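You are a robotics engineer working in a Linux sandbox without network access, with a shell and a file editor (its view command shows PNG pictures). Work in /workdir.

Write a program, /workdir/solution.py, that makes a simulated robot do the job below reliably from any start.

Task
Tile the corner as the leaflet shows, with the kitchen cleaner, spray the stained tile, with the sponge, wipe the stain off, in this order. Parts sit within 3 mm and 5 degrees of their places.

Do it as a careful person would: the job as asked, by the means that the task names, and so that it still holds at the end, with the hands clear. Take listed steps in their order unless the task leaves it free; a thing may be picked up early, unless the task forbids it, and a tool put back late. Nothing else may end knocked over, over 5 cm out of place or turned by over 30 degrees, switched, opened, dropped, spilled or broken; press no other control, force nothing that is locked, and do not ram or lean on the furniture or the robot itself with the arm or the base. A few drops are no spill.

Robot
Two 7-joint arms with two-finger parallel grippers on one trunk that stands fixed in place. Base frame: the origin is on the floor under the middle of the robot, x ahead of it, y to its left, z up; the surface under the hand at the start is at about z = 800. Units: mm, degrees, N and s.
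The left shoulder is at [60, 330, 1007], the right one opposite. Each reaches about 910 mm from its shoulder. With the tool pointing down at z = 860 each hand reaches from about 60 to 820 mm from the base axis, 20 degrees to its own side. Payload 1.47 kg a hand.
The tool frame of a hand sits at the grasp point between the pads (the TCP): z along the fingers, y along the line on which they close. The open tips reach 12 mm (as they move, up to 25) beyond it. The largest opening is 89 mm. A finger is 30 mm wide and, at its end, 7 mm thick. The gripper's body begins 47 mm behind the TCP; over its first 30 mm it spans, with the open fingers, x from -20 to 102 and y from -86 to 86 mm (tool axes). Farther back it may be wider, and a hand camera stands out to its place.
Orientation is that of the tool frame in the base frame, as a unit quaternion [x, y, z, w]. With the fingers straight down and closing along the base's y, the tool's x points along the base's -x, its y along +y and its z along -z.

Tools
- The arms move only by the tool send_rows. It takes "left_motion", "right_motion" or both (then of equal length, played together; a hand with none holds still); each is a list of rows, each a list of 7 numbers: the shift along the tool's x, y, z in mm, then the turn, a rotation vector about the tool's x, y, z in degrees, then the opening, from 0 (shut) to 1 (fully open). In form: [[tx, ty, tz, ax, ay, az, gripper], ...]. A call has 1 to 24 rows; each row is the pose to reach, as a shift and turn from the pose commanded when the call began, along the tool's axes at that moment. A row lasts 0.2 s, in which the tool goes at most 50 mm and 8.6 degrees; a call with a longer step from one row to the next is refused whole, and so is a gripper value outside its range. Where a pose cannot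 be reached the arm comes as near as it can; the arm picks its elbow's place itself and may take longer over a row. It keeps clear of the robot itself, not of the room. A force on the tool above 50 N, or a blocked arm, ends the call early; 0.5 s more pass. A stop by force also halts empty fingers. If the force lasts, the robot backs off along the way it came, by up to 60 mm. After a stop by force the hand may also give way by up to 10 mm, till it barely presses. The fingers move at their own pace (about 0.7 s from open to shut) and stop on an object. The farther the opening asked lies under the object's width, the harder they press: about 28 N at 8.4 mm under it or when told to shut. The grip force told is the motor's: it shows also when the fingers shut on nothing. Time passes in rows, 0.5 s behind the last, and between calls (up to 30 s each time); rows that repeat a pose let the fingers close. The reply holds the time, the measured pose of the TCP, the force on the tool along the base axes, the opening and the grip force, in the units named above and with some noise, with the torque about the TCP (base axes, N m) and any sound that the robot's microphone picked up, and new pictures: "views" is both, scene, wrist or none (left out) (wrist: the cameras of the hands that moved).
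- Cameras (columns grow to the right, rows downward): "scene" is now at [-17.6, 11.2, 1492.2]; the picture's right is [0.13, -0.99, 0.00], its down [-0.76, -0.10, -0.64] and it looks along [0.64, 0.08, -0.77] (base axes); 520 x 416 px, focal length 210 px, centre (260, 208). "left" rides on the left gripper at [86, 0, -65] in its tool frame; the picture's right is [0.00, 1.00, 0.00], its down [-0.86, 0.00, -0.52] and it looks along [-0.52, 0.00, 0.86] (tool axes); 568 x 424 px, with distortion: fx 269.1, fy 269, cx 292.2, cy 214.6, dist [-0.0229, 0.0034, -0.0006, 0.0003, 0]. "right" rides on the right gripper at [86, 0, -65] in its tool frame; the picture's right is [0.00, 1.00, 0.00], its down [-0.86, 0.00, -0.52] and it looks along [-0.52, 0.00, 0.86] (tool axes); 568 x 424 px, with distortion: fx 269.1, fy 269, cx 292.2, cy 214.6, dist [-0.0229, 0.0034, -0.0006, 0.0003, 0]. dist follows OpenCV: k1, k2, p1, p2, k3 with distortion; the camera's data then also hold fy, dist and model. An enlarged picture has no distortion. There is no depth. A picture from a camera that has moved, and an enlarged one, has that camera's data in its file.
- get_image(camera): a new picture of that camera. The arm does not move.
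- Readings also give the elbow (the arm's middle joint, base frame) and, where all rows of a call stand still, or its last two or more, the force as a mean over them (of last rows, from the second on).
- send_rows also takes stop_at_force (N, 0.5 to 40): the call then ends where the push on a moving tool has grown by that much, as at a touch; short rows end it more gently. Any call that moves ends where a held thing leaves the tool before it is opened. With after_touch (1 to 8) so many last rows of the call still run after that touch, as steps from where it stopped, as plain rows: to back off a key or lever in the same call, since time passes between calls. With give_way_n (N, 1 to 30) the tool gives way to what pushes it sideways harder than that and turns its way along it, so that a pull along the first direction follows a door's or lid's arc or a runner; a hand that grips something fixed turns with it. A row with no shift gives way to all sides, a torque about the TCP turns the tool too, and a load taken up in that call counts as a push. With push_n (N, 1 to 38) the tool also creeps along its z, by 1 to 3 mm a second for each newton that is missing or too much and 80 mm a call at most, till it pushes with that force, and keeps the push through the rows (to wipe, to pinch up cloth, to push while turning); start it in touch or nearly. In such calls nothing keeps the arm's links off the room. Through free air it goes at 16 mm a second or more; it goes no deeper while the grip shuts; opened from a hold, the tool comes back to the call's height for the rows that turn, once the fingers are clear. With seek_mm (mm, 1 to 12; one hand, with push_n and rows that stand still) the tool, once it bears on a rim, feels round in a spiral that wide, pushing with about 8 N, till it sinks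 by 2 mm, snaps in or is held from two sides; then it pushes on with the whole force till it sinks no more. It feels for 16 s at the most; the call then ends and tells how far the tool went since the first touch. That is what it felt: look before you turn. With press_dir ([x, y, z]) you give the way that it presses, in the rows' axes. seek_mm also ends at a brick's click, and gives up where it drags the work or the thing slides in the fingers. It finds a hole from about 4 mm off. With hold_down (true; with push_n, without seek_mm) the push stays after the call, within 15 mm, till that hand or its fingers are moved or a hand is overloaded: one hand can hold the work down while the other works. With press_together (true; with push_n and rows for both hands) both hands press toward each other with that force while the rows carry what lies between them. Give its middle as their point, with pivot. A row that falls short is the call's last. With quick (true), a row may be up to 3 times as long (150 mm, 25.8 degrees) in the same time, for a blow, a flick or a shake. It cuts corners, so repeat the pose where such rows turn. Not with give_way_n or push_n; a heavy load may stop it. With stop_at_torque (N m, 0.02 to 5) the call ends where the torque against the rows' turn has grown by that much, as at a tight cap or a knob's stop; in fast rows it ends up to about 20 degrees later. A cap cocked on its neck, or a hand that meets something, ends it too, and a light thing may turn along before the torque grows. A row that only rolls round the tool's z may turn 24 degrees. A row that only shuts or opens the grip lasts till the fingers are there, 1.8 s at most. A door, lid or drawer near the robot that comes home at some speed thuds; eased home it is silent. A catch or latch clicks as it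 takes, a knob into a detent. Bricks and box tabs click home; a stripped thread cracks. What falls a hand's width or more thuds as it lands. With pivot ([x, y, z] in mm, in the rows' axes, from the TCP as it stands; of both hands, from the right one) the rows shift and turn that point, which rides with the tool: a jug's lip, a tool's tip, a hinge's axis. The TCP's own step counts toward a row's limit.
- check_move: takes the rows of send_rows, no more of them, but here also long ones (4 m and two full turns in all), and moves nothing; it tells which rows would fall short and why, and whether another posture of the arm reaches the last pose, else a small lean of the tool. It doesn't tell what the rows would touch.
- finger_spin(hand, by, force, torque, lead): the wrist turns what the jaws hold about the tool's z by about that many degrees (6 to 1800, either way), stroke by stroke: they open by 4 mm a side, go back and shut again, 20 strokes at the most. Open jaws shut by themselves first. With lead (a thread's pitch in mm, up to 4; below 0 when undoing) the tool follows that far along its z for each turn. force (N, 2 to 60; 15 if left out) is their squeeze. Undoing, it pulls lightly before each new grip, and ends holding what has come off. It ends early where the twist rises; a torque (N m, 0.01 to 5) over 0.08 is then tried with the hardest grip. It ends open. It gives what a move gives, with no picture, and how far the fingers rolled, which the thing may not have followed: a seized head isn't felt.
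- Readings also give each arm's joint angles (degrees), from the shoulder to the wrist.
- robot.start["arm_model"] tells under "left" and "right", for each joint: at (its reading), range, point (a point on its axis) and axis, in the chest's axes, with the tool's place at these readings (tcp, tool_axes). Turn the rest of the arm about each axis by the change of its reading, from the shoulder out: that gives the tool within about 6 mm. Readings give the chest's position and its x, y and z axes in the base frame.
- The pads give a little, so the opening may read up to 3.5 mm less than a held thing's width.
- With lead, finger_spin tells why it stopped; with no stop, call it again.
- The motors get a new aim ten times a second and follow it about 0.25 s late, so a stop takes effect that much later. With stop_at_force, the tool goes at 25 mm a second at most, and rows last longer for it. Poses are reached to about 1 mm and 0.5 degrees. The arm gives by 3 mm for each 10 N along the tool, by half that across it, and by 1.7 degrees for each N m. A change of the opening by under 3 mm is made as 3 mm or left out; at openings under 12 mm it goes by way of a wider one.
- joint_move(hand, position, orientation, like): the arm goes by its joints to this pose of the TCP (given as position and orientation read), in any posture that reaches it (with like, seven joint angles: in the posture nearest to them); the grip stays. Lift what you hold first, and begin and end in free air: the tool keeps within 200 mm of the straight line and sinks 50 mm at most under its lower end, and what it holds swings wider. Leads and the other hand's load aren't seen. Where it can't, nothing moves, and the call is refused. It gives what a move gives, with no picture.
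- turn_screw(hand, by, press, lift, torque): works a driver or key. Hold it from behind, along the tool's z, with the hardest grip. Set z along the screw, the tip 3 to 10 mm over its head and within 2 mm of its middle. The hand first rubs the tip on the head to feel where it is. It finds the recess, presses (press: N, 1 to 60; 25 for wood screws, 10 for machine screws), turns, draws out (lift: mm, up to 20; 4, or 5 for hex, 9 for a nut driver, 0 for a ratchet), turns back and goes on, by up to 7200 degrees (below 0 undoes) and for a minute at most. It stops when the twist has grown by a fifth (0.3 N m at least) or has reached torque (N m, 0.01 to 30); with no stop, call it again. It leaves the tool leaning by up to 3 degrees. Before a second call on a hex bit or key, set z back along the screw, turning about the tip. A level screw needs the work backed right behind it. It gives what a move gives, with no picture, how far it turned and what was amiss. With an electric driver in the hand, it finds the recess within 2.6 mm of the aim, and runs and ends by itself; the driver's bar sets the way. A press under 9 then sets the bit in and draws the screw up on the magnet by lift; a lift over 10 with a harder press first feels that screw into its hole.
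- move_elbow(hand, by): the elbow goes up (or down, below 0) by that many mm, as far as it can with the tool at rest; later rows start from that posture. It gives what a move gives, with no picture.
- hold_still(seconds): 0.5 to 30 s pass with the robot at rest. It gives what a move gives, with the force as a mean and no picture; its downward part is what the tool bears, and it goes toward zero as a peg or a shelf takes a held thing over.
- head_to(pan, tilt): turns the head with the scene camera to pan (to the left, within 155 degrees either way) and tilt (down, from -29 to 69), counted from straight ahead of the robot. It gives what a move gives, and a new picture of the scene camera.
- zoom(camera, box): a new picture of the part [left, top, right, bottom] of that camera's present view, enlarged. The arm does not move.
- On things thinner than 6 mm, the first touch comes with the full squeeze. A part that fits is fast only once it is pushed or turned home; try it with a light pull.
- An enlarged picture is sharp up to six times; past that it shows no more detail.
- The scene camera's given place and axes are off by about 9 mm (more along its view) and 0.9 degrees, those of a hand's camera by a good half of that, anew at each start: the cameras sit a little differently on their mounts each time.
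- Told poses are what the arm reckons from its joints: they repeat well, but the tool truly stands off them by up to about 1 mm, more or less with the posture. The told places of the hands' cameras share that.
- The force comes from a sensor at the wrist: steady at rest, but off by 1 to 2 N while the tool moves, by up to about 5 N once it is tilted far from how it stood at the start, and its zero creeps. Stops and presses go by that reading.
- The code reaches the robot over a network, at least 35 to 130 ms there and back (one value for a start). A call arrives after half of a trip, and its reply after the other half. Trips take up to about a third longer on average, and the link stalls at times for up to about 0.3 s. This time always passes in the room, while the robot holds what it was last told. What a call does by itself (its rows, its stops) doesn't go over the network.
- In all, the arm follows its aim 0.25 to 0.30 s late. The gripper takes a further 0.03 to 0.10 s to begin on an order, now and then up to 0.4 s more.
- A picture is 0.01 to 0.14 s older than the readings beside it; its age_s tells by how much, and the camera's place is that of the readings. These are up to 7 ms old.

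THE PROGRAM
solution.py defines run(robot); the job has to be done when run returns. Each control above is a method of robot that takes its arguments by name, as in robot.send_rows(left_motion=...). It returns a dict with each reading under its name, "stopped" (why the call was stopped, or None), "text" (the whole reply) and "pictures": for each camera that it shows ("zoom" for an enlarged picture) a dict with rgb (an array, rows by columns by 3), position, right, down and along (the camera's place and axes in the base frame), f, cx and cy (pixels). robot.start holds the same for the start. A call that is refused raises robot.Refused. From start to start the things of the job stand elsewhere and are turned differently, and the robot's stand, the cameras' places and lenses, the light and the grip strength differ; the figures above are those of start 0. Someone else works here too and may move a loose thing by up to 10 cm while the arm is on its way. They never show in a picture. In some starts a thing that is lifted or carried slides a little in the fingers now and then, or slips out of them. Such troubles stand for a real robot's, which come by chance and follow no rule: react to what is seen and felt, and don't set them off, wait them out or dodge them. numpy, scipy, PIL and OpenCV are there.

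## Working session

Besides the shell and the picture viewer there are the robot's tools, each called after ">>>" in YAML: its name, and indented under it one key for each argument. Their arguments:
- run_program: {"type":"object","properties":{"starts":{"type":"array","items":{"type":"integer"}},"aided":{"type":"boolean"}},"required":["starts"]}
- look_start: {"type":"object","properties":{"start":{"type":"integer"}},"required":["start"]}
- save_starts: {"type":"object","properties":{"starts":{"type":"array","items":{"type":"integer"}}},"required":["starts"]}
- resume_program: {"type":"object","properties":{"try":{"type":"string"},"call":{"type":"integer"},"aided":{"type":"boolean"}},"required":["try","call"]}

Start 0 reads:
clock: 0.0
left_position: [356.2, 163.0, 1128.8]
left_orientation: [0.0, 1.0, 0.0, 0.0]
left_ft_force: [0.0, 0.0, 0.0]
left_moment: [0.0, 0.0, 0.0]
left_width: 88.7
left_finger_force: 0.1
left_joint angles: [62.5, -28.4, -23.5, 114.4, -10.9, 92.0, -138.8]
left_elbow: [34.0, 425.9, 1288.2]
right_position: [355.1, -164.6, 1161.6]
right_orientation: [-0.001, 1.0, -0.001, 0.001]
right_ft_force: [0.0, 0.0, 0.0]
right_moment: [0.0, 0.0, 0.0]
right_width: 88.7
right_finger_force: 0.1
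right_joint angles: [69.7, -28.3, -27.4, 107.6, -12.9, 97.8, -136.7]
right_elbow: [48.9, -430.0, 1287.1]
chest position: [-0.2, -0.0, 1007.0]
chest axes: [[1.0, -0.0002, 0.0], [0.0002, 1.0, 0.0], [0.0, 0.0, 1.0]]
head pan, tilt: [7.5, 50.1]
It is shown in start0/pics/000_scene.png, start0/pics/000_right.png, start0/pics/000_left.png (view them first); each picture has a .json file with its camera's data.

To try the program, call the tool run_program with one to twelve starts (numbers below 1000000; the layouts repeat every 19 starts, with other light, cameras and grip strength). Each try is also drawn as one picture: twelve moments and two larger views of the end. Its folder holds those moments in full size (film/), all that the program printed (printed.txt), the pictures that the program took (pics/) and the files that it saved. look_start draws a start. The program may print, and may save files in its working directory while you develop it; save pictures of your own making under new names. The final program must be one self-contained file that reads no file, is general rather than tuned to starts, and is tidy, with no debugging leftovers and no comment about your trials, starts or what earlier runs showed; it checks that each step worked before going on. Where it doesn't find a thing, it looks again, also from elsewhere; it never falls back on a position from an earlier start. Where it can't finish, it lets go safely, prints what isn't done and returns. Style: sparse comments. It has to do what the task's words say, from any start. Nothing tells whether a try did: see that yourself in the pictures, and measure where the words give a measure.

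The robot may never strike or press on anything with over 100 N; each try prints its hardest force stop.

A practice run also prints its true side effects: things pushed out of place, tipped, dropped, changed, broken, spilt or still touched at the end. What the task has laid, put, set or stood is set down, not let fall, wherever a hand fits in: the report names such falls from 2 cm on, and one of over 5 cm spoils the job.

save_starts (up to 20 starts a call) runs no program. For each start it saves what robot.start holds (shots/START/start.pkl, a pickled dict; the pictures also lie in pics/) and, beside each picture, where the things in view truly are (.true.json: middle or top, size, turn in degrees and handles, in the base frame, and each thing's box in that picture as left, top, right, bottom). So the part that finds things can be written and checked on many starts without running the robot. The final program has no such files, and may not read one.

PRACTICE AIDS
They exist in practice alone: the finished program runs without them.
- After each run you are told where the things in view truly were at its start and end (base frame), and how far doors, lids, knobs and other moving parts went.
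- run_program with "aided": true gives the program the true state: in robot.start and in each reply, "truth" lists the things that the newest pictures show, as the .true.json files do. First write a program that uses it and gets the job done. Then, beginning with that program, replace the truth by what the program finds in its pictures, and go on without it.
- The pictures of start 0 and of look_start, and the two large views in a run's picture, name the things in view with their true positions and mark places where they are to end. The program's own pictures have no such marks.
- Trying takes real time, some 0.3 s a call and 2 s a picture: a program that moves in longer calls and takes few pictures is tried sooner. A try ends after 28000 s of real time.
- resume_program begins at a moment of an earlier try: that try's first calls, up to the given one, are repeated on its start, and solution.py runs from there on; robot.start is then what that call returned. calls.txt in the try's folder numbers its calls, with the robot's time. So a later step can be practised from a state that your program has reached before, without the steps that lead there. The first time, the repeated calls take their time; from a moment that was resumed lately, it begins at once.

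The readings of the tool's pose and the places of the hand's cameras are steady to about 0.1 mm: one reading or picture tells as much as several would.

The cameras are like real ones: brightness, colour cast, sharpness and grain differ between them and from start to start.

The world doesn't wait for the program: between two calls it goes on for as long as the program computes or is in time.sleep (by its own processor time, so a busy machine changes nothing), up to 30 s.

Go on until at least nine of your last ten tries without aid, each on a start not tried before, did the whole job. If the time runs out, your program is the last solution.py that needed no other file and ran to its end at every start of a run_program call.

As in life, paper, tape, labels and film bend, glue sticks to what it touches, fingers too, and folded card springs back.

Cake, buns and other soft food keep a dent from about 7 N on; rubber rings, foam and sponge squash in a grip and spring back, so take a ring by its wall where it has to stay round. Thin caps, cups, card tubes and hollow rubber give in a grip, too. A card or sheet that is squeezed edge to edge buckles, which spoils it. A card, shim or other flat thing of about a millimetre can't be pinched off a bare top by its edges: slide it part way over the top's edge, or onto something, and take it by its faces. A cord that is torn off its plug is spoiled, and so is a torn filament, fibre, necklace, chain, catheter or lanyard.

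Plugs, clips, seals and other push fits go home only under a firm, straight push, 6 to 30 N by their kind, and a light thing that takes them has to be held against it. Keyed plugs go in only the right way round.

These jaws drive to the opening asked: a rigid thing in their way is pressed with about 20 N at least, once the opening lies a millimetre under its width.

```bash
cd /workdir; ls -laR . | head -60; cat start0/pics/*.json; nproc; free -g; python3 -c "import cv2, numpy, scipy; print(cv2.__version__, numpy.__version__, scipy.__version__)"
```

```text
.:
total 16
drwxr-xr-x  4 agent agent 4096 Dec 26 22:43 .
drwxr-xr-x 22 root  root  4096 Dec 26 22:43 ..
drwxr-xr-x  2 agent agent 4096 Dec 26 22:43 pics
drwxr-xr-x  3 agent agent 4096 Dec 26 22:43 start0

./pics:
total 8
drwxr-xr-x 2 agent agent 4096 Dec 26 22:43 .
drwxr-xr-x 4 agent agent 4096 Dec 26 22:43 ..

./start0:
total 12
drwxr-xr-x 3 agent agent 4096 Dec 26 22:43 .
drwxr-xr-x 4 agent agent 4096 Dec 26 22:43 ..
drwxr-xr-x 2 agent agent 4096 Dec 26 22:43 pics

./start0/pics:
total 1080
drwxr-xr-x 2 agent agent   4096 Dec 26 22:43 .
drwxr-xr-x 3 agent agent   4096 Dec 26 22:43 ..
-rw-r--r-- 1 agent agent    273 Jan  1  1970 000_left.json
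-rw-r--r-- 1 agent agent 345279 Jan  1  1970 000_left.png
-rw-r--r-- 1 agent agent    273 Jan  1  1970 000_right.json
-rw-r--r-- 1 agent agent 389152 Jan  1  1970 000_right.png
-rw-r--r-- 1 agent agent    195 Jan  1  1970 000_scene.json
-rw-r--r-- 1 agent agent 340044 Jan  1  1970 000_scene.png
{"position": [269.8, 163.6, 1193.3], "right": [-0.0003, 1.0, 0.0009], "down": [0.8562, -0.0002, 0.5165], "along": [0.5165, 0.0008, -0.8562], "f": 269.1, "cx": 292.2, "cy": 214.6, "fy": 269.0, "dist": [-0.0229, 0.0034, -0.0006, 0.0003, 0], "model": "radial", "age_s": 0.117}{"position": [268.6, -164.7, 1226.3], "right": [-0.0027, 1.0, -0.0025], "down": [0.855, 0.0036, 0.5186], "along": [0.5186, -0.0007, -0.855], "f": 269.1, "cx": 292.2, "cy": 214.6, "fy": 269.0, "dist": [-0.0229, 0.0034, -0.0006, 0.0003, 0], "model": "radial", "age_s": 0.128}{"position": [-17.6, 11.2, 1492.2], "right": [0.1305, -0.9914, 0.0], "down": [-0.7608, -0.1002, -0.6411], "along": [0.6357, 0.0837, -0.7674], "f": 210.0, "cx": 260.0, "cy": 208.0, "age_s": 0.113}2
               total        used        free      shared  buff/cache   available
Mem:               3           0           3           0           0           3
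Swap:              0           0           0
4.12.0 2.3.5 1.16.1
```

View /workdir/start0/pics/000_scene.png

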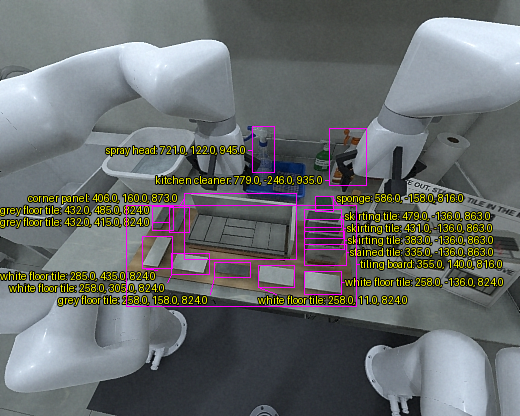

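View /workdir/start0/pics/000_right.png

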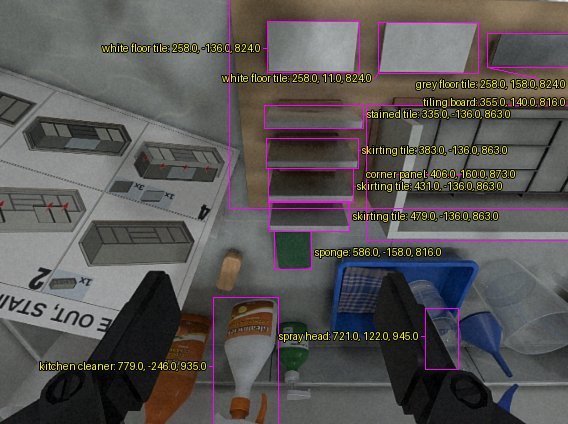

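View /workdir/start0/pics/000_left.png

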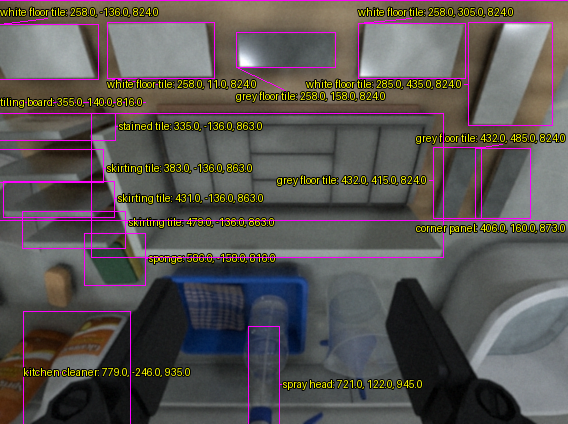

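>>> save_starts:
  starts: [0,1,2,3,4,5,6,7,8,9,10,11,12,13,14,15,16,17,18]

```text
shots/0: start.pkl, pics/000_scene.true.json, pics/000_right.true.json, pics/000_left.true.json
shots/1: start.pkl, pics/000_scene.true.json, pics/000_right.true.json, pics/000_left.true.json
shots/2: start.pkl, pics/000_scene.true.json, pics/000_right.true.json, pics/000_left.true.json
shots/3: start.pkl, pics/000_scene.true.json, pics/000_right.true.json, pics/000_left.true.json
shots/4: start.pkl, pics/000_scene.true.json, pics/000_right.true.json, pics/000_left.true.json
shots/5: start.pkl, pics/000_scene.true.json, pics/000_right.true.json, pics/000_left.true.json
shots/6: start.pkl, pics/000_scene.true.json, pics/000_right.true.json, pics/000_left.true.json
shots/7: start.pkl, pics/000_scene.true.json, pics/000_right.true.json, pics/000_left.true.json
shots/8: start.pkl, pics/000_scene.true.json, pics/000_right.true.json, pics/000_left.true.json
shots/9: start.pkl, pics/000_scene.true.json, pics/000_right.true.json, pics/000_left.true.json
shots/10: start.pkl, pics/000_scene.true.json, pics/000_right.true.json, pics/000_left.true.json
shots/11: start.pkl, pics/000_scene.true.json, pics/000_right.true.json, pics/000_left.true.json
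shots/12: start.pkl, pics/000_scene.true.json, pics/000_right.true.json, pics/000_left.true.json
shots/13: start.pkl, pics/000_scene.true.json, pics/000_right.true.json, pics/000_left.true.json
shots/14: start.pkl, pics/000_scene.true.json, pics/000_right.true.json, pics/000_left.true.json
shots/15: start.pkl, pics/000_scene.true.json, pics/000_right.true.json, pics/000_left.true.json
shots/16: start.pkl, pics/000_scene.true.json, pics/000_right.true.json, pics/000_left.true.json
shots/17: start.pkl, pics/000_scene.true.json, pics/000_right.true.json, pics/000_left.true.json
shots/18: start.pkl, pics/000_scene.true.json, pics/000_right.true.json, pics/000_left.true.json
```

>>> look_start:
  start: 1

```text
clock: 0.0
left_position: [318.9, 31.1, 1148.9]
left_orientation: [0.0, 1.0, 0.0, 0.0]
left_ft_force: [0.0, 0.0, 0.0]
left_moment: [0.0, 0.0, 0.0]
left_width: 88.9
left_finger_force: 0.1
left_joint angles: [41.1, -14.1, 6.6, 101.6, 1.6, 92.4, -132.4]
left_elbow: [41.1, 338.9, 1304.2]
right_position: [329.7, -211.5, 1140.9]
right_orientation: [0.0, 1.0, 0.0, 0.0]
right_ft_force: [0.0, 0.0, 0.0]
right_moment: [0.0, 0.0, 0.0]
right_width: 88.9
right_finger_force: 0.0
right_joint angles: [64.3, -38.3, -24.7, 117.5, -15.1, 97.9, -137.6]
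right_elbow: [16.9, -469.0, 1266.2]
chest position: [-0.0, 0.0, 1007.1]
chest axes: [[1.0, -0.0002, 0.0], [0.0002, 1.0, 0.0], [0.0, 0.0, 1.0]]
head pan, tilt: [0.5, 52.2]
pictures: runs/002_start1/pics/000_scene.png, runs/002_start1/pics/000_right.png, runs/002_start1/pics/000_left.png
```

```bash
cd /workdir; ls shots/0 shots/0/pics; cat shots/0/pics/000_scene.true.json; echo; python3 -c "
import pickle
s=pickle.load(open('shots/0/start.pkl','rb'))
for k,v in s.items():
    if k=='pictures':
        for c,p in v.items(): print(c,{a:(b.shape if a=='rgb' else b) for a,b in p.items()})
    else: print(k,repr(v))
"
```

```text
shots/0:
pics
start.pkl

shots/0/pics:
000_left.json
000_left.png
000_left.true.json
000_right.json
000_right.png
000_right.true.json
000_scene.json
000_scene.png
000_scene.true.json
{"time_s": 0.0, "things": [{"name": "white floor tile", "centre": [285.0, 435.0, 824.0], "size": [113.0, 55.0, 10.0], "yaw": 0.0, "tilt": 0, "foot_top_z": [819.0, 829.0], "box": [142, 236, 172, 268]}, {"name": "white floor tile", "centre": [258.0, 305.0, 824.0], "size": [113.0, 55.0, 10.0], "yaw": -90.0, "tilt": 0, "foot_top_z": [819.0, 829.0], "box": [171, 253, 209, 274]}, {"name": "white floor tile", "centre": [258.0, 11.0, 824.0], "size": [113.0, 55.0, 10.0], "yaw": -90.0, "tilt": 0, "foot_top_z": [819.0, 829.0], "box": [258, 265, 294, 287]}, {"name": "white floor tile", "centre": [258.0, -136.0, 824.0], "size": [113.0, 55.0, 10.0], "yaw": -90.0, "tilt": 0, "foot_top_z": [819.0, 829.0], "box": [304, 271, 341, 294]}, {"name": "grey floor tile", "centre": [432.0, 415.0, 824.0], "size": [113.0, 36.0, 10.0], "yaw": 0.0, "tilt": 0, "foot_top_z": [819.0, 829.0], "box": [169, 207, 189, 232]}, {"name": "grey floor tile", "centre": [432.0, 485.0, 824.0], "size": [113.0, 36.0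, 10.0], "yaw": 0.0, "tilt": 0, "foot_top_z": [819.0, 829.0], "box": [152, 206, 173, 230]}, {"name": "grey floor tile", "centre": [258.0, 158.0, 824.0], "size": [113.0, 36.0, 10.0], "yaw": -90.0, "tilt": 0, "foot_top_z": [819.0, 829.0], "box": [214, 262, 250, 277]}, {"name": "skirting tile", "centre": [479.0, -136.0, 863.0], "size": [113.0, 9.0, 105.0], "yaw": -90.0, "tilt": 0, "foot_top_z": [811.0, 916.0], "box": [304, 209, 341, 227]}, {"name": "stained tile", "centre": [335.0, -136.0, 863.0], "size": [113.0, 9.0, 105.0], "yaw": -90.0, "tilt": 0, "foot_top_z": [811.0, 916.0], "box": [304, 244, 346, 265]}, {"name": "skirting tile", "centre": [383.0, -136.0, 863.0], "size": [113.0, 9.0, 105.0], "yaw": -90.0, "tilt": 0, "foot_top_z": [811.0, 916.0], "box": [304, 231, 344, 249]}, {"name": "skirting tile", "centre": [431.0, -136.0, 863.0], "size": [113.0, 9.0, 105.0], "yaw": -90.0, "tilt": 0, "foot_top_z": [811.0, 916.0], "box": [304, 219, 343, 238]}, {"name": "kitchen cleaner", "centre": [779.0, -246.0, 935.0], "size": [111.0, 58.0, 270.0], "yaw": -78.0, "tilt": 0, "foot_top_z": [800.0, 1070.0], "box": [329, 128, 366, 185]}, {"name": "sponge", "centre": [586.0, -158.0, 816.0], "corners": [[632.0, -185.0, 817.0], [629.0, -126.0, 803.0], [539.0, -131.0, 803.0], [543.0, -191.0, 803.0]], "top_z": 832.0, "box": [315, 196, 333, 211]}, {"name": "corner panel", "centre": [406.0, 160.0, 873.0], "size": [383.0, 151.0, 125.0], "yaw": -90.0, "tilt": 0, "foot_top_z": [811.0, 936.0], "box": [184, 193, 296, 259]}, {"name": "tiling board", "centre": [355.0, 140.0, 816.0], "size": [760.0, 300.0, 33.0], "yaw": -90.0, "tilt": 0, "foot_top_z": [800.0, 833.0], "box": [126, 205, 356, 306]}, {"name": "spray head", "centre": [721.0, 122.0, 945.0], "size": [85.0, 34.0, 263.0], "yaw": -97.0, "tilt":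 0, "foot_top_z": [814.0, 1076.0], "box": [252, 126, 274, 172]}]}
stopped None
text 'clock: 0.0\nleft_position: [356.2, 163.0, 1128.8]\nleft_orientation: [0.0, 1.0, 0.0, 0.0]\nleft_ft_force: [0.0, 0.0, 0.0]\nleft_moment: [0.0, 0.0, 0.0]\nleft_width: 88.7\nleft_finger_force: 0.1\nleft_joint angles: [62.5, -28.4, -23.5, 114.4, -10.9, 92.0, -138.8]\nleft_elbow: [34.0, 425.9, 1288.2]\nright_position: [355.1, -164.6, 1161.6]\nright_orientation: [-0.001, 1.0, -0.001, 0.001]\nright_ft_force: [0.0, 0.0, 0.0]\nright_moment: [0.0, 0.0, 0.0]\nright_width: 88.7\nright_finger_force: 0.1\nright_joint angles: [69.7, -28.3, -27.4, 107.6, -12.9, 97.8, -136.7]\nright_elbow: [48.9, -430.0, 1287.1]\nchest position: [-0.2, -0.0, 1007.0]\nchest axes: [[1.0, -0.0002, 0.0], [0.0002, 1.0, 0.0], [0.0, 0.0, 1.0]]\nhead pan, tilt: [7.5, 50.1]'
clock 0.0
left_position [356.2, 163.0, 1128.8]
left_orientation [0.0, 1.0, 0.0, 0.0]
left_ft_force [0.0, 0.0, 0.0]
left_moment [0.0, 0.0, 0.0]
left_width 88.7
left_finger_force 0.1
left_joint angles [62.5, -28.4, -23.5, 114.4, -10.9, 92.0, -138.8]
left_elbow [34.0, 425.9, 1288.2]
right_position [355.1, -164.6, 1161.6]
right_orientation [-0.001, 1.0, -0.001, 0.001]
right_ft_force [0.0, 0.0, 0.0]
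right_moment [0.0, 0.0, 0.0]
right_width 88.7
right_finger_force 0.1
right_joint angles [69.7, -28.3, -27.4, 107.6, -12.9, 97.8, -136.7]
right_elbow [48.9, -430.0, 1287.1]
chest position [-0.2, -0.0, 1007.0]
chest axes [[1.0, -0.0002, 0.0], [0.0002, 1.0, 0.0], [0.0, 0.0, 1.0]]
head pan, tilt [7.5, 50.1]
scene {'position': array([ -17.6,   11.2, 1492.2]), 'right': array([ 0.1305, -0.9914,  0.    ]), 'down': array([-0.7608, -0.1002, -0.6411]), 'along': array([ 0.6357,  0.0837, -0.7674]), 'f': 210.0, 'cx': 260.0, 'cy': 208.0, 'age_s': 0.113, 'rgb': (416, 520, 3)}
right {'position': array([ 268.6, -164.7, 1226.3]), 'right': array([-0.0027,  1.    , -0.0025]), 'down': array([0.855 , 0.0036, 0.5186]), 'along': array([ 5.186e-01, -7.000e-04, -8.550e-01]), 'f': 269.1, 'cx': 292.2, 'cy': 214.6, 'fy': 269.0, 'dist': array([-0.0229,  0.0034, -0.0006,  0.0003,  0.    ]), 'model': 'radial', 'age_s': 0.128, 'rgb': (424, 568, 3)}
left {'position': array([ 269.8,  163.6, 1193.3]), 'right': array([-3.e-04,  1.e+00,  9.e-04]), 'down': array([ 8.562e-01, -2.000e-04,  5.165e-01]), 'along': array([ 5.165e-01,  8.000e-04, -8.562e-01]), 'f': 269.1, 'cx': 292.2, 'cy': 214.6, 'fy': 269.0, 'dist': array([-0.0229,  0.0034, -0.0006,  0.0003,  0.    ]), 'model': 'radial', 'age_s': 0.117, 'rgb': (424, 568, 3)}
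arm_model {'left': {'at': [62.49, -28.38, -23.47, 114.35, -10.94, 92.01, -138.83], 'range': [[-175.0, 175.0], [-116.0, 118.0], [-175.0, 175.0], [-3.0, 181.0], [-175.0, 175.0], [-95.0, 178.0], [-175.0, 175.0]], 'point': [[60.0, 330.0, 0.0], [60.0, 330.0, 0.0], [-4.3, 453.5, 257.8], [33.8, 425.6, 280.7], [299.0, 212.9, 368.5], [299.0, 212.9, 368.5], [356.2, 162.9, 271.5]], 'axis': [[0.0, 0.0, -1.0], [0.8869, 0.4619, 0.0], [0.2196, -0.4216, -0.8798], [0.6517, 0.7345, -0.1893], [-0.7519, 0.6583, -0.0345], [0.6587, 0.7524, 0.0004], [0.0002, -0.0007, 1.0]], 'slides': [False, False, False, False, False, False, False], 'tcp': [356.1, 163.0, 121.7], 'tool_axes': [[-1.0, 0.0005, 0.0002], [0.0005, 1.0, 0.0007], [-0.0002, 0.0007, -1.0]]}, 'right': {'at': [69.75, -28.31, -27.41, 107.58, -12.92, 97.78, -136.68], 'range': [[-175.0, 175.0], [-116.0, 118.0], [-175.0, 175.0], [-3.0, 181.0], [-175.0, 175.0], [-95.0, 178.0], [-175.0, 175.0]], 'point': [[60.0, -330.0, 0.0], [60.0, -330.0, 0.0], [11.9, -460.4, 258.0], [48.8, -430.2, 280.1], [299.4, -216.2, 401.3], [299.4, -216.2, 401.3], [354.8, -164.2, 304.3]], 'axis': [[0.0, 0.0, 1.0], [-0.9382, 0.3462, 0.0], [-0.1641, -0.4449, 0.8804], [-0.6926, 0.6875, 0.2183], [0.7192, 0.6815, 0.1354], [-0.6875, 0.7262, -0.0034], [0.0023, -0.0025, -1.0]], 'slides': [False, False, False, False, False, False, False], 'tcp': [355.2, -164.6, 154.5], 'tool_axes': [[-1.0, -0.002, -0.0023], [-0.002, 1.0, -0.0025], [0.0023, -0.0025, -1.0]]}}
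```

```bash
cd /workdir; mkdir -p v; python3 -c "
import cv2,numpy as np
for g in range(2):
    ims=[cv2.imread(f'shots/{i}/pics/000_scene.png') for i in range(g*9,g*9+9)]
    cv2.imwrite(f'v/m{g}.png',np.vstack([np.hstack(ims[r*3:r*3+3]) for r in range(3)]))
"
```

```text
(no output)
```

View /workdir/v/m0.png

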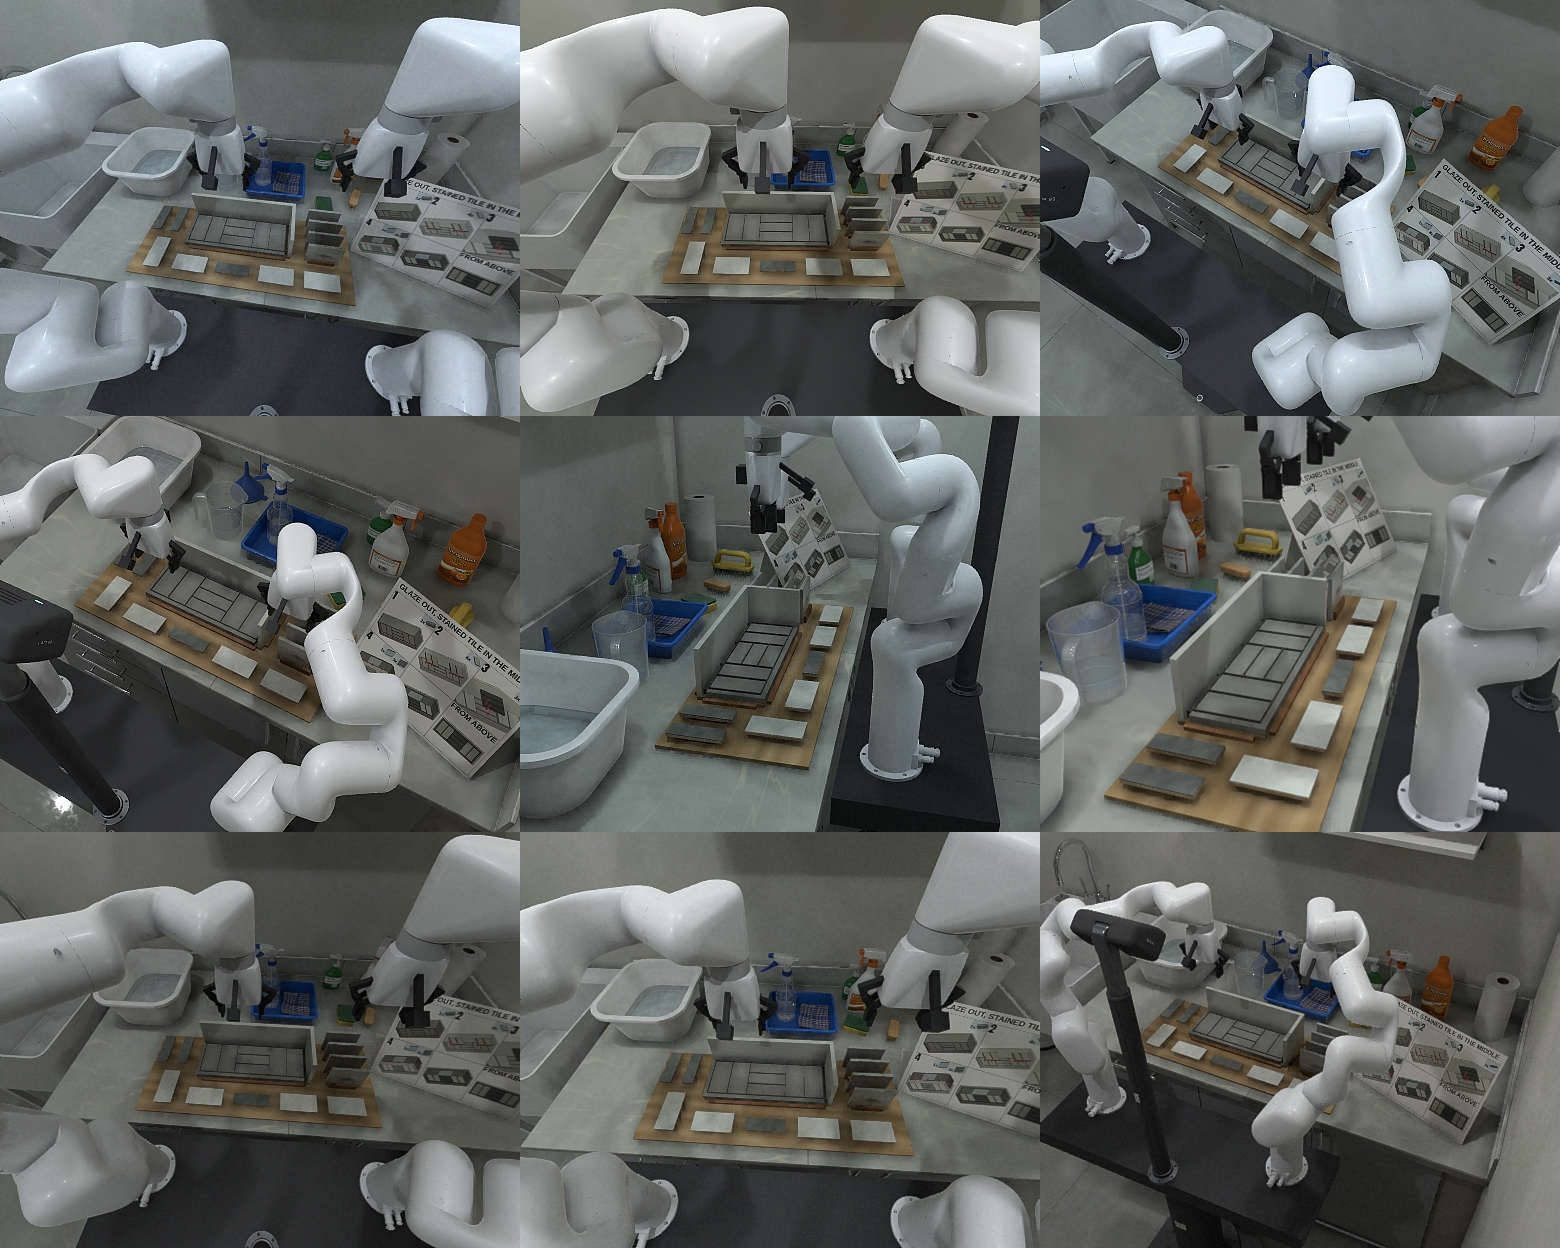

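```bash
cd /workdir; python3 -c "
import json,pickle,numpy as np
for i in range(19):
    T={}
    for c in ['scene','left','right']:
        for t in json.load(open(f'shots/{i}/pics/000_{c}.true.json'))['things']:
            T[(t['name'],tuple(t['centre']))]=t
    s=pickle.load(open(f'shots/{i}/start.pkl','rb'))
    print('---',i,s['left_position'],s['right_position'],s['scene']['position'],s['scene']['f'],s['scene']['rgb'].shape,s.get('head pan, tilt'),s['left']['f'],s['left']['rgb'].shape, s['chest position'])
    for k in sorted(T):
        t=T[k]
        if 'floor' in k[0] or 'skirting' in k[0]: continue
        print('  ',t['name'],t['centre'],t.get('size'),t.get('yaw'),t.get('tilt'),t.get('corners',''),{a:b for a,b in t.items() if a not in ('name','centre','size','yaw','tilt','corners','box','foot_top_z','top_z')})
"
```

```text
Traceback (most recent call last):
  File "<string>", line 9, in <module>
    print('---',i,s['left_position'],s['right_position'],s['scene']['position'],s['scene']['f'],s['scene']['rgb'].shape,s.get('head pan, tilt'),s['left']['f'],s['left']['rgb'].shape, s['chest position'])
                                                         ~^^^^^^^^^
KeyError: 'scene'
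```

View /workdir/v/m1.png

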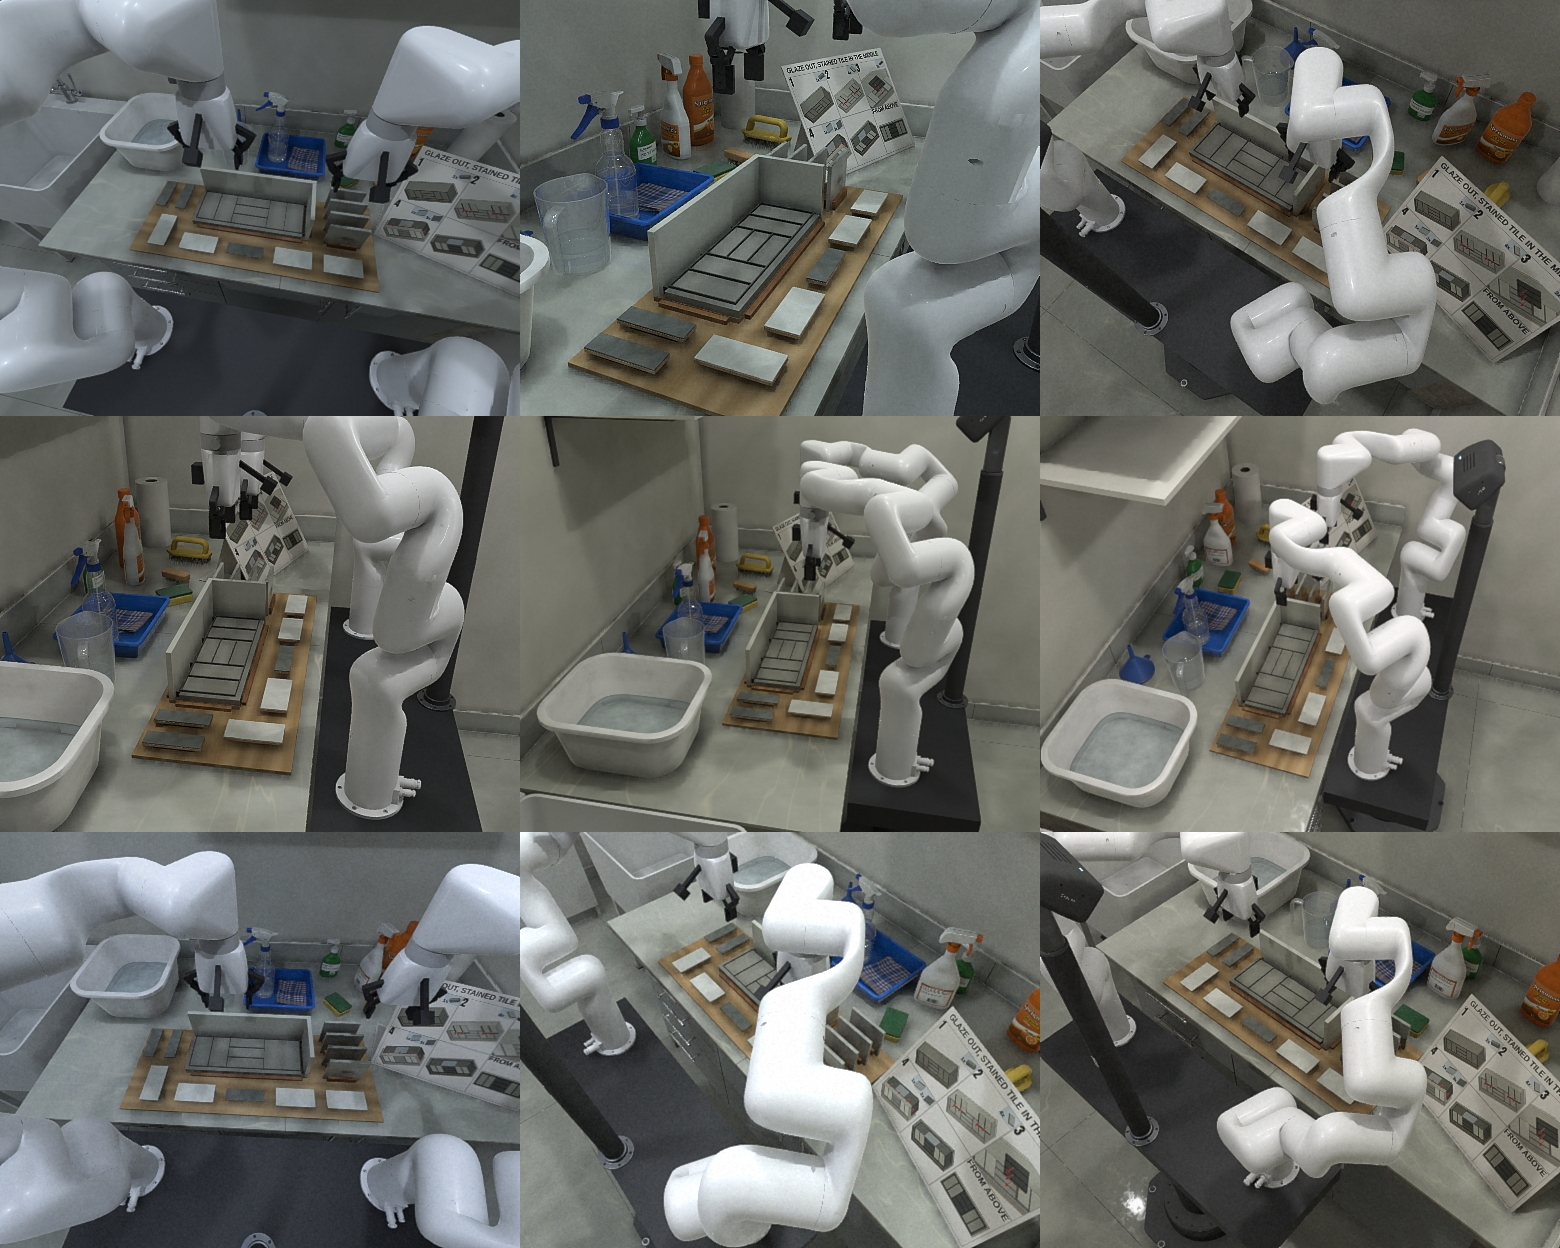

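View /workdir/runs/002_start1/pics/000_left.png

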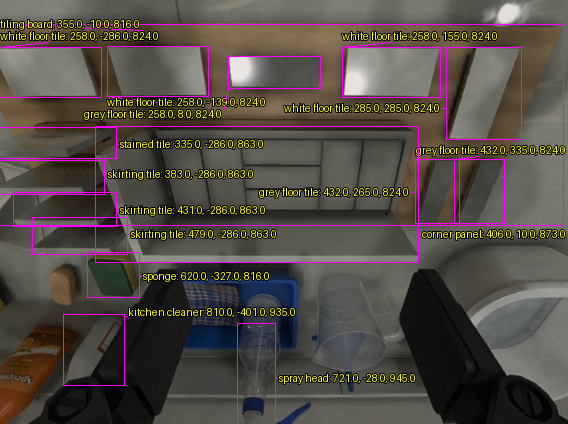

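```bash
cd /workdir; python3 -c "
import json,pickle,numpy as np
for i in range(19):
    T={}
    for c in ['scene','left','right']:
        for t in json.load(open(f'shots/{i}/pics/000_{c}.true.json'))['things']:
            T[(t['name'],tuple(t['centre']))]=t
    s=pickle.load(open(f'shots/{i}/start.pkl','rb'))
    P=s['pictures']
    print('---',i,s['left_position'],s['right_position'],P['scene']['position'],P['scene']['f'],P['scene']['rgb'].shape,s.get('head pan, tilt'),P['left']['f'],P['left']['rgb'].shape, s['chest position'])
    for k in sorted(T):
        t=T[k]
        if 'floor' in k[0] or 'skirting' in k[0] or 'spray' in k[0]: continue
        print('  ',t['name'],t['centre'],t.get('yaw'),t.get('corners',''),{a:b for a,b in t.items() if a not in ('name','centre','size','yaw','tilt','corners','box','foot_top_z','top_z')})
"
```

```text
--- 0 [356.2, 163.0, 1128.8] [355.1, -164.6, 1161.6] [ -17.6   11.2 1492.2] 210.0 (416, 520, 3) [7.5, 50.1] 269.1 (424, 568, 3) [-0.2, -0.0, 1007.0]
   corner panel [406.0, 160.0, 873.0] -90.0  {}
   kitchen cleaner [779.0, -246.0, 935.0] -78.0  {}
   sponge [586.0, -158.0, 816.0] None [[632.0, -185.0, 817.0], [629.0, -126.0, 803.0], [539.0, -131.0, 803.0], [543.0, -191.0, 803.0]] {}
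   stained tile [335.0, -136.0, 863.0] -90.0  {}
   tiling board [355.0, 140.0, 816.0] -90.0  {}
--- 1 [318.9, 31.1, 1148.9] [329.7, -211.5, 1140.9] [-1.9200e+01  6.0000e-01  1.4891e+03] 216.9 (416, 520, 3) [0.5, 52.2] 269.1 (424, 568, 3) [-0.0, 0.0, 1007.1]
   corner panel [406.0, 10.0, 873.0] -90.0  {}
   kitchen cleaner [810.0, -401.0, 935.0] -3.0  {}
   sponge [620.0, -327.0, 816.0] None [[667.0, -299.0, 803.0], [577.0, -294.0, 803.0], [574.0, -354.0, 803.0], [664.0, -359.0, 829.0]] {}
   stained tile [335.0, -286.0, 863.0] -90.0  {}
   tiling board [355.0, -10.0, 816.0] -90.0  {}
--- 2 [377.0, 106.0, 1111.2] [338.1, -198.0, 1179.1] [ -88.1 -416.8 1877.7] 383.4 (416, 520, 3) None 269.1 (424, 568, 3) [0.1, 0.2, 1006.9]
   corner panel [506.0, 60.0, 873.0] -90.0  {}
   kitchen cleaner [886.0, -303.0, 935.0] 90.0  {}
   sponge [757.0, -279.0, 816.0] None [[808.0, -296.0, 803.0], [754.0, -225.0, 817.0], [706.0, -261.0, 803.0], [760.0, -333.0, 803.0]] {}
   stained tile [435.0, -236.0, 863.0] -90.0  {}
   tiling board [455.0, 40.0, 816.0] -90.0  {}
--- 3 [373.3, 118.8, 1123.8] [406.7, -220.3, 1076.5] [-257.2 -512.1 2170.4] 567.9 (416, 520, 3) None 269.1 (424, 568, 3) [0.1, 0.0, 1007.0]
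   corner panel [506.0, 60.0, 873.0] -90.0  {}
   kitchen cleaner [870.0, -322.0, 935.0] 87.0  {}
   sponge [714.0, -258.0, 816.0] None [[768.0, -263.0, 803.0], [698.0, -207.0, 803.0], [660.0, -253.0, 803.0], [730.0, -309.0, 817.0]] {}
   stained tile [435.0, -236.0, 863.0] -90.0  {}
   tiling board [455.0, 40.0, 816.0] -90.0  {}
   tiling leaflet [519.0, -576.0, 933.0] -110.0  {}
--- 4 [374.0, 115.2, 1161.8] [421.2, -192.3, 1077.4] [  74.2 1268.9 1467.5] 571.5 (416, 520, 3) None 269.1 (424, 568, 3) [-0.1, 0.0, 1007.0]
   blue nozzle [728.0, 123.0, 1068.0] None  {'handles': [[728.0, 124.0, 1068.0]], 'moves': 'turns', 'axis': [-0.12, -0.99, 0.0], 'pivot': [727.0, 119.0, 1068.0], 'now': 0.0, 'shut_open': [0.0, 90.0]}
   corner panel [406.0, 110.0, 873.0] -90.0  {}
   kitchen cleaner [838.0, -321.0, 935.0] -37.0  {}
   sponge [661.0, -200.0, 816.0] None [[714.0, -193.0, 803.0], [634.0, -153.0, 829.0], [607.0, -206.0, 803.0], [687.0, -247.0, 803.0]] {}
   stained tile [335.0, -186.0, 863.0] -90.0  {}
   tiling board [355.0, 90.0, 816.0] -90.0  {}
--- 5 [365.4, 139.8, 1160.8] [371.0, -124.4, 1166.7] [  84.1  971.  1354.6] 537.4 (416, 520, 3) None 269.1 (424, 568, 3) [0.1, 0.2, 1007.1]
   corner panel [406.0, 160.0, 873.0] -90.0  {}
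   kitchen cleaner [803.0, -278.0, 935.0] -18.0  {}
   sponge [675.0, -148.0, 816.0] None [[719.0, -180.0, 803.0], [687.0, -96.0, 803.0], [631.0, -117.0, 817.0], [662.0, -201.0, 829.0]] {}
   stained tile [335.0, -136.0, 863.0] -90.0  {}
   tiling board [355.0, 140.0, 816.0] -90.0  {}
--- 6 [381.9, 87.6, 1087.5] [324.5, -219.3, 1160.2] [ -18.2    5.5 1487.6] 228.5 (416, 520, 3) [3.7, 52.2] 269.1 (424, 568, 3) [-0.1, 0.2, 1007.0]
   corner panel [406.0, 60.0, 873.0] -90.0  {}
   kitchen cleaner [787.0, -388.0, 935.0] 149.0  {}
   sponge [658.0, -297.0, 816.0] None [[706.0, -272.0, 803.0], [617.0, -262.0, 829.0], [611.0, -321.0, 803.0], [700.0, -331.0, 803.0]] {}
   stained tile [335.0, -236.0, 863.0] -90.0  {}
   tiling board [355.0, 40.0, 816.0] -90.0  {}
--- 7 [374.2, 115.2, 1093.4] [339.0, -194.6, 1171.6] [ -16.8    3.8 1492.4] 240.1 (416, 520, 3) [2.5, 50.0] 269.1 (424, 568, 3) [0.1, 0.0, 1007.1]
   blue nozzle [728.0, 73.0, 1068.0] None  {'handles': [[728.0, 74.0, 1068.0]], 'moves': 'turns', 'axis': [-0.12, -0.99, 0.0], 'pivot': [727.0, 69.0, 1068.0], 'now': 0.0, 'shut_open': [0.0, 90.0]}
   corner panel [406.0, 60.0, 873.0] -90.0  {}
   kitchen cleaner [788.0, -281.0, 935.0] -86.0  {}
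   sponge [672.0, -258.0, 816.0] None [[716.0, -227.0, 829.0], [661.0, -205.0, 803.0], [628.0, -289.0, 803.0], [684.0, -311.0, 817.0]] {}
   stained tile [335.0, -236.0, 863.0] -90.0  {}
   tiling board [355.0, 40.0, 816.0] -90.0  {}
--- 8 [380.2, 94.5, 1135.4] [407.0, -273.3, 1159.4] [-854.3 -760.  2157.1] 571.5 (416, 520, 3) None 269.1 (424, 568, 3) [0.0, 0.1, 1007.1]
   blue trigger [778.0, 24.0, 1032.0] None  {'handles': [[780.0, 39.0, 1020.0]], 'moves': 'turns', 'axis': [-0.99, 0.12, 0.0], 'pivot': [775.0, 5.0, 1060.0], 'now': -0.0, 'shut_open': [0.0, 30.0]}
   corner panel [456.0, 10.0, 873.0] -90.0  {}
   kitchen cleaner [838.0, -420.0, 935.0] -74.0  {}
   sponge [725.0, -333.0, 816.0] None [[764.0, -370.0, 803.0], [744.0, -283.0, 803.0], [686.0, -296.0, 803.0], [705.0, -383.0, 817.0]] {}
   stained tile [385.0, -286.0, 863.0] -90.0  {}
   tiling board [405.0, -10.0, 816.0] -90.0  {}
--- 9 [354.3, 166.7, 1141.4] [364.1, -144.9, 1102.5] [ -21.4   15.3 1488.2] 238.1 (416, 520, 3) [10.8, 52.8] 269.1 (424, 568, 3) [-0.2, 0.1, 1006.9]
   corner panel [456.0, 110.0, 873.0] -90.0  {}
   kitchen cleaner [804.0, -290.0, 935.0] 96.0  {}
   sponge [675.0, -209.0, 816.0] None [[727.0, -222.0, 803.0], [667.0, -156.0, 803.0], [623.0, -196.0, 803.0], [683.0, -262.0, 817.0]] {}
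   stained tile [385.0, -186.0, 863.0] -90.0  {}
   tiling board [405.0, 90.0, 816.0] -90.0  {}
--- 10 [383.4, 80.8, 1149.0] [338.3, -315.4, 1174.8] [  23.8  815.9 1314.7] 560.6 (416, 520, 3) None 269.1 (424, 568, 3) [0.0, 0.1, 1007.1]
   blue nozzle [728.0, 23.0, 1068.0] None  {'handles': [[728.0, 24.0, 1068.0]], 'moves': 'turns', 'axis': [-0.12, -0.99, 0.0], 'pivot': [727.0, 19.0, 1068.0], 'now': 0.0, 'shut_open': [0.0, 90.0]}
   corner panel [406.0, 10.0, 873.0] -90.0  {}
   kitchen cleaner [841.0, -432.0, 935.0] 151.0  {}
   sponge [655.0, -316.0, 816.0] None [[695.0, -280.0, 803.0], [637.0, -265.0, 803.0], [614.0, -351.0, 817.0], [672.0, -367.0, 803.0]] {}
   stained tile [335.0, -286.0, 863.0] -90.0  {}
   tiling board [355.0, -10.0, 816.0] -90.0  {}
--- 11 [388.1, 54.1, 1089.1] [314.4, -234.6, 1149.8] [-128.5 -474.1 1918. ] 435.2 (416, 520, 3) None 269.1 (424, 568, 3) [0.1, 0.0, 1006.9]
   blue nozzle [728.0, 23.0, 1068.0] None  {'handles': [[728.0, 24.0, 1068.0]], 'moves': 'turns', 'axis': [-0.12, -0.99, 0.0], 'pivot': [727.0, 19.0, 1068.0], 'now': 0.0, 'shut_open': [0.0, 90.0]}
   corner panel [406.0, 10.0, 873.0] -90.0  {}
   kitchen cleaner [821.0, -425.0, 935.0] -46.0  {}
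   sponge [630.0, -310.0, 816.0] None [[676.0, -338.0, 803.0], [638.0, -257.0, 803.0], [584.0, -282.0, 803.0], [622.0, -364.0, 817.0]] {}
   stained tile [335.0, -286.0, 863.0] -90.0  {}
   tiling board [355.0, -10.0, 816.0] -90.0  {}
--- 12 [384.3, 76.0, 1167.9] [386.6, -254.8, 1101.0] [ 150.6 1154.7 1526.3] 571.5 (416, 520, 3) None 269.1 (424, 568, 3) [0.1, 0.0, 1007.1]
   blue nozzle [728.0, 23.0, 1068.0] None  {'handles': [[728.0, 24.0, 1068.0]], 'moves': 'turns', 'axis': [-0.12, -0.99, 0.0], 'pivot': [727.0, 19.0, 1068.0], 'now': 0.0, 'shut_open': [0.0, 90.0]}
   corner panel [406.0, 10.0, 873.0] -90.0  {}
   kitchen cleaner [778.0, -427.0, 935.0] -76.0  {}
   sponge [617.0, -307.0, 816.0] None [[670.0, -302.0, 803.0], [632.0, -255.0, 803.0], [563.0, -312.0, 817.0], [601.0, -359.0, 803.0]] {}
   stained tile [335.0, -286.0, 863.0] -90.0  {}
--- 13 [319.0, 30.8, 1135.6] [390.5, -400.8, 1106.1] [ 120.9 1452.5 1728.9] 571.5 (416, 520, 3) None 269.1 (424, 568, 3) [-0.2, 0.0, 1006.9]
   corner panel [406.0, -40.0, 873.0] -90.0  {}
   kitchen cleaner [768.0, -386.0, 935.0] -78.0  {}
   sponge [623.0, -355.0, 816.0] None [[671.0, -331.0, 829.0], [620.0, -301.0, 803.0], [574.0, -379.0, 803.0], [626.0, -409.0, 803.0]] {}
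   stained tile [335.0, -336.0, 863.0] -90.0  {}
   tiling board [355.0, -60.0, 816.0] -90.0  {}
   tiling leaflet [420.0, -675.0, 933.0] -110.0  {}
--- 14 [371.8, 120.7, 1159.5] [340.3, -194.1, 1149.7] [ -38.4 1253.6 2227.3] 571.5 (416, 520, 3) None 269.1 (424, 568, 3) [-0.1, -0.2, 1007.0]
   blue nozzle [728.0, 123.0, 1068.0] None  {'handles': [[728.0, 124.0, 1068.0]], 'moves': 'turns', 'axis': [-0.12, -0.99, 0.0], 'pivot': [727.0, 119.0, 1068.0], 'now': 0.0, 'shut_open': [0.0, 90.0]}
   corner panel [406.0, 110.0, 873.0] -90.0  {}
   kitchen cleaner [819.0, -347.0, 935.0] 4.0  {}
   sponge [728.0, -227.0, 816.0] None [[760.0, -270.0, 803.0], [756.0, -181.0, 803.0], [696.0, -184.0, 803.0], [700.0, -274.0, 817.0]] {}
   stained tile [335.0, -186.0, 863.0] -90.0  {}
   tiling board [355.0, 90.0, 816.0] -90.0  {}
--- 15 [378.8, 98.3, 1087.1] [369.5, -278.8, 1082.9] [ -20.9    4.3 1487.2] 239.0 (416, 520, 3) [3.0, 53.5] 269.1 (424, 568, 3) [-0.0, -0.1, 1007.1]
   corner panel [406.0, 60.0, 873.0] -90.0  {}
   kitchen cleaner [785.0, -398.0, 935.0] 14.0  {}
   sponge [657.0, -269.0, 816.0] None [[711.0, -269.0, 817.0], [677.0, -220.0, 803.0], [603.0, -270.0, 803.0], [636.0, -319.0, 803.0]] {}
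   stained tile [335.0, -236.0, 863.0] -90.0  {}
   tiling board [355.0, 40.0, 816.0] -90.0  {}
--- 16 [413.5, 208.7, 1119.5] [349.4, -176.4, 1146.6] [ -43.3 -590.8 1803.1] 438.0 (416, 520, 3) None 269.1 (424, 568, 3) [-0.1, 0.1, 1007.1]
   blue trigger [828.0, 124.0, 1032.0] None  {'handles': [[830.0, 139.0, 1020.0]], 'moves': 'turns', 'axis': [-0.99, 0.12, 0.0], 'pivot': [825.0, 105.0, 1060.0], 'now': -0.0, 'shut_open': [0.0, 30.0]}
   corner panel [506.0, 110.0, 873.0] -90.0  {}
   kitchen cleaner [858.0, -205.0, 935.0] 120.0  {}
   sponge [687.0, -197.0, 816.0] None [[740.0, -205.0, 817.0], [715.0, -151.0, 803.0], [634.0, -188.0, 803.0], [659.0, -243.0, 803.0]] {}
   stained tile [435.0, -186.0, 863.0] -90.0  {}
   tiling board [455.0, 90.0, 816.0] -90.0  {}
--- 17 [385.1, 71.2, 1098.6] [338.3, -316.0, 1131.2] [-356.6 -783.2 2062.6] 550.7 (416, 520, 3) None 269.1 (424, 568, 3) [-0.2, -0.1, 1007.0]
   corner panel [456.0, -40.0, 873.0] -90.0  {}
   kitchen cleaner [801.0, -349.0, 935.0] 86.0  {}
   measuring jug [725.0, 100.0, 872.0] 110.0  {'handles': [[698.0, 175.0, 880.0]]}
   sponge [620.0, -346.0, 816.0] None [[650.0, -391.0, 803.0], [650.0, -301.0, 803.0], [590.0, -301.0, 803.0], [590.0, -391.0, 817.0]] {}
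   stained tile [385.0, -336.0, 863.0] -90.0  {}
   tiling board [405.0, -60.0, 816.0] -90.0  {}
--- 18 [389.8, 36.8, 1092.0] [401.1, -400.7, 1108.1] [-244.  -792.4 1626.5] 405.7 (416, 520, 3) None 269.1 (424, 568, 3) [-0.0, -0.0, 1006.9]
   corner panel [456.0, -40.0, 873.0] -90.0  {}
   kitchen cleaner [819.0, -416.0, 935.0] -82.0  {}
   sponge [664.0, -371.0, 816.0] None [[711.0, -399.0, 803.0], [672.0, -318.0, 817.0], [618.0, -344.0, 803.0], [657.0, -425.0, 803.0]] {}
   stained tile [385.0, -336.0, 863.0] -90.0  {}
   tiling board [405.0, -60.0, 816.0] -90.0  {}
   tiling leaflet [470.0, -675.0, 933.0] -110.0  {}
```

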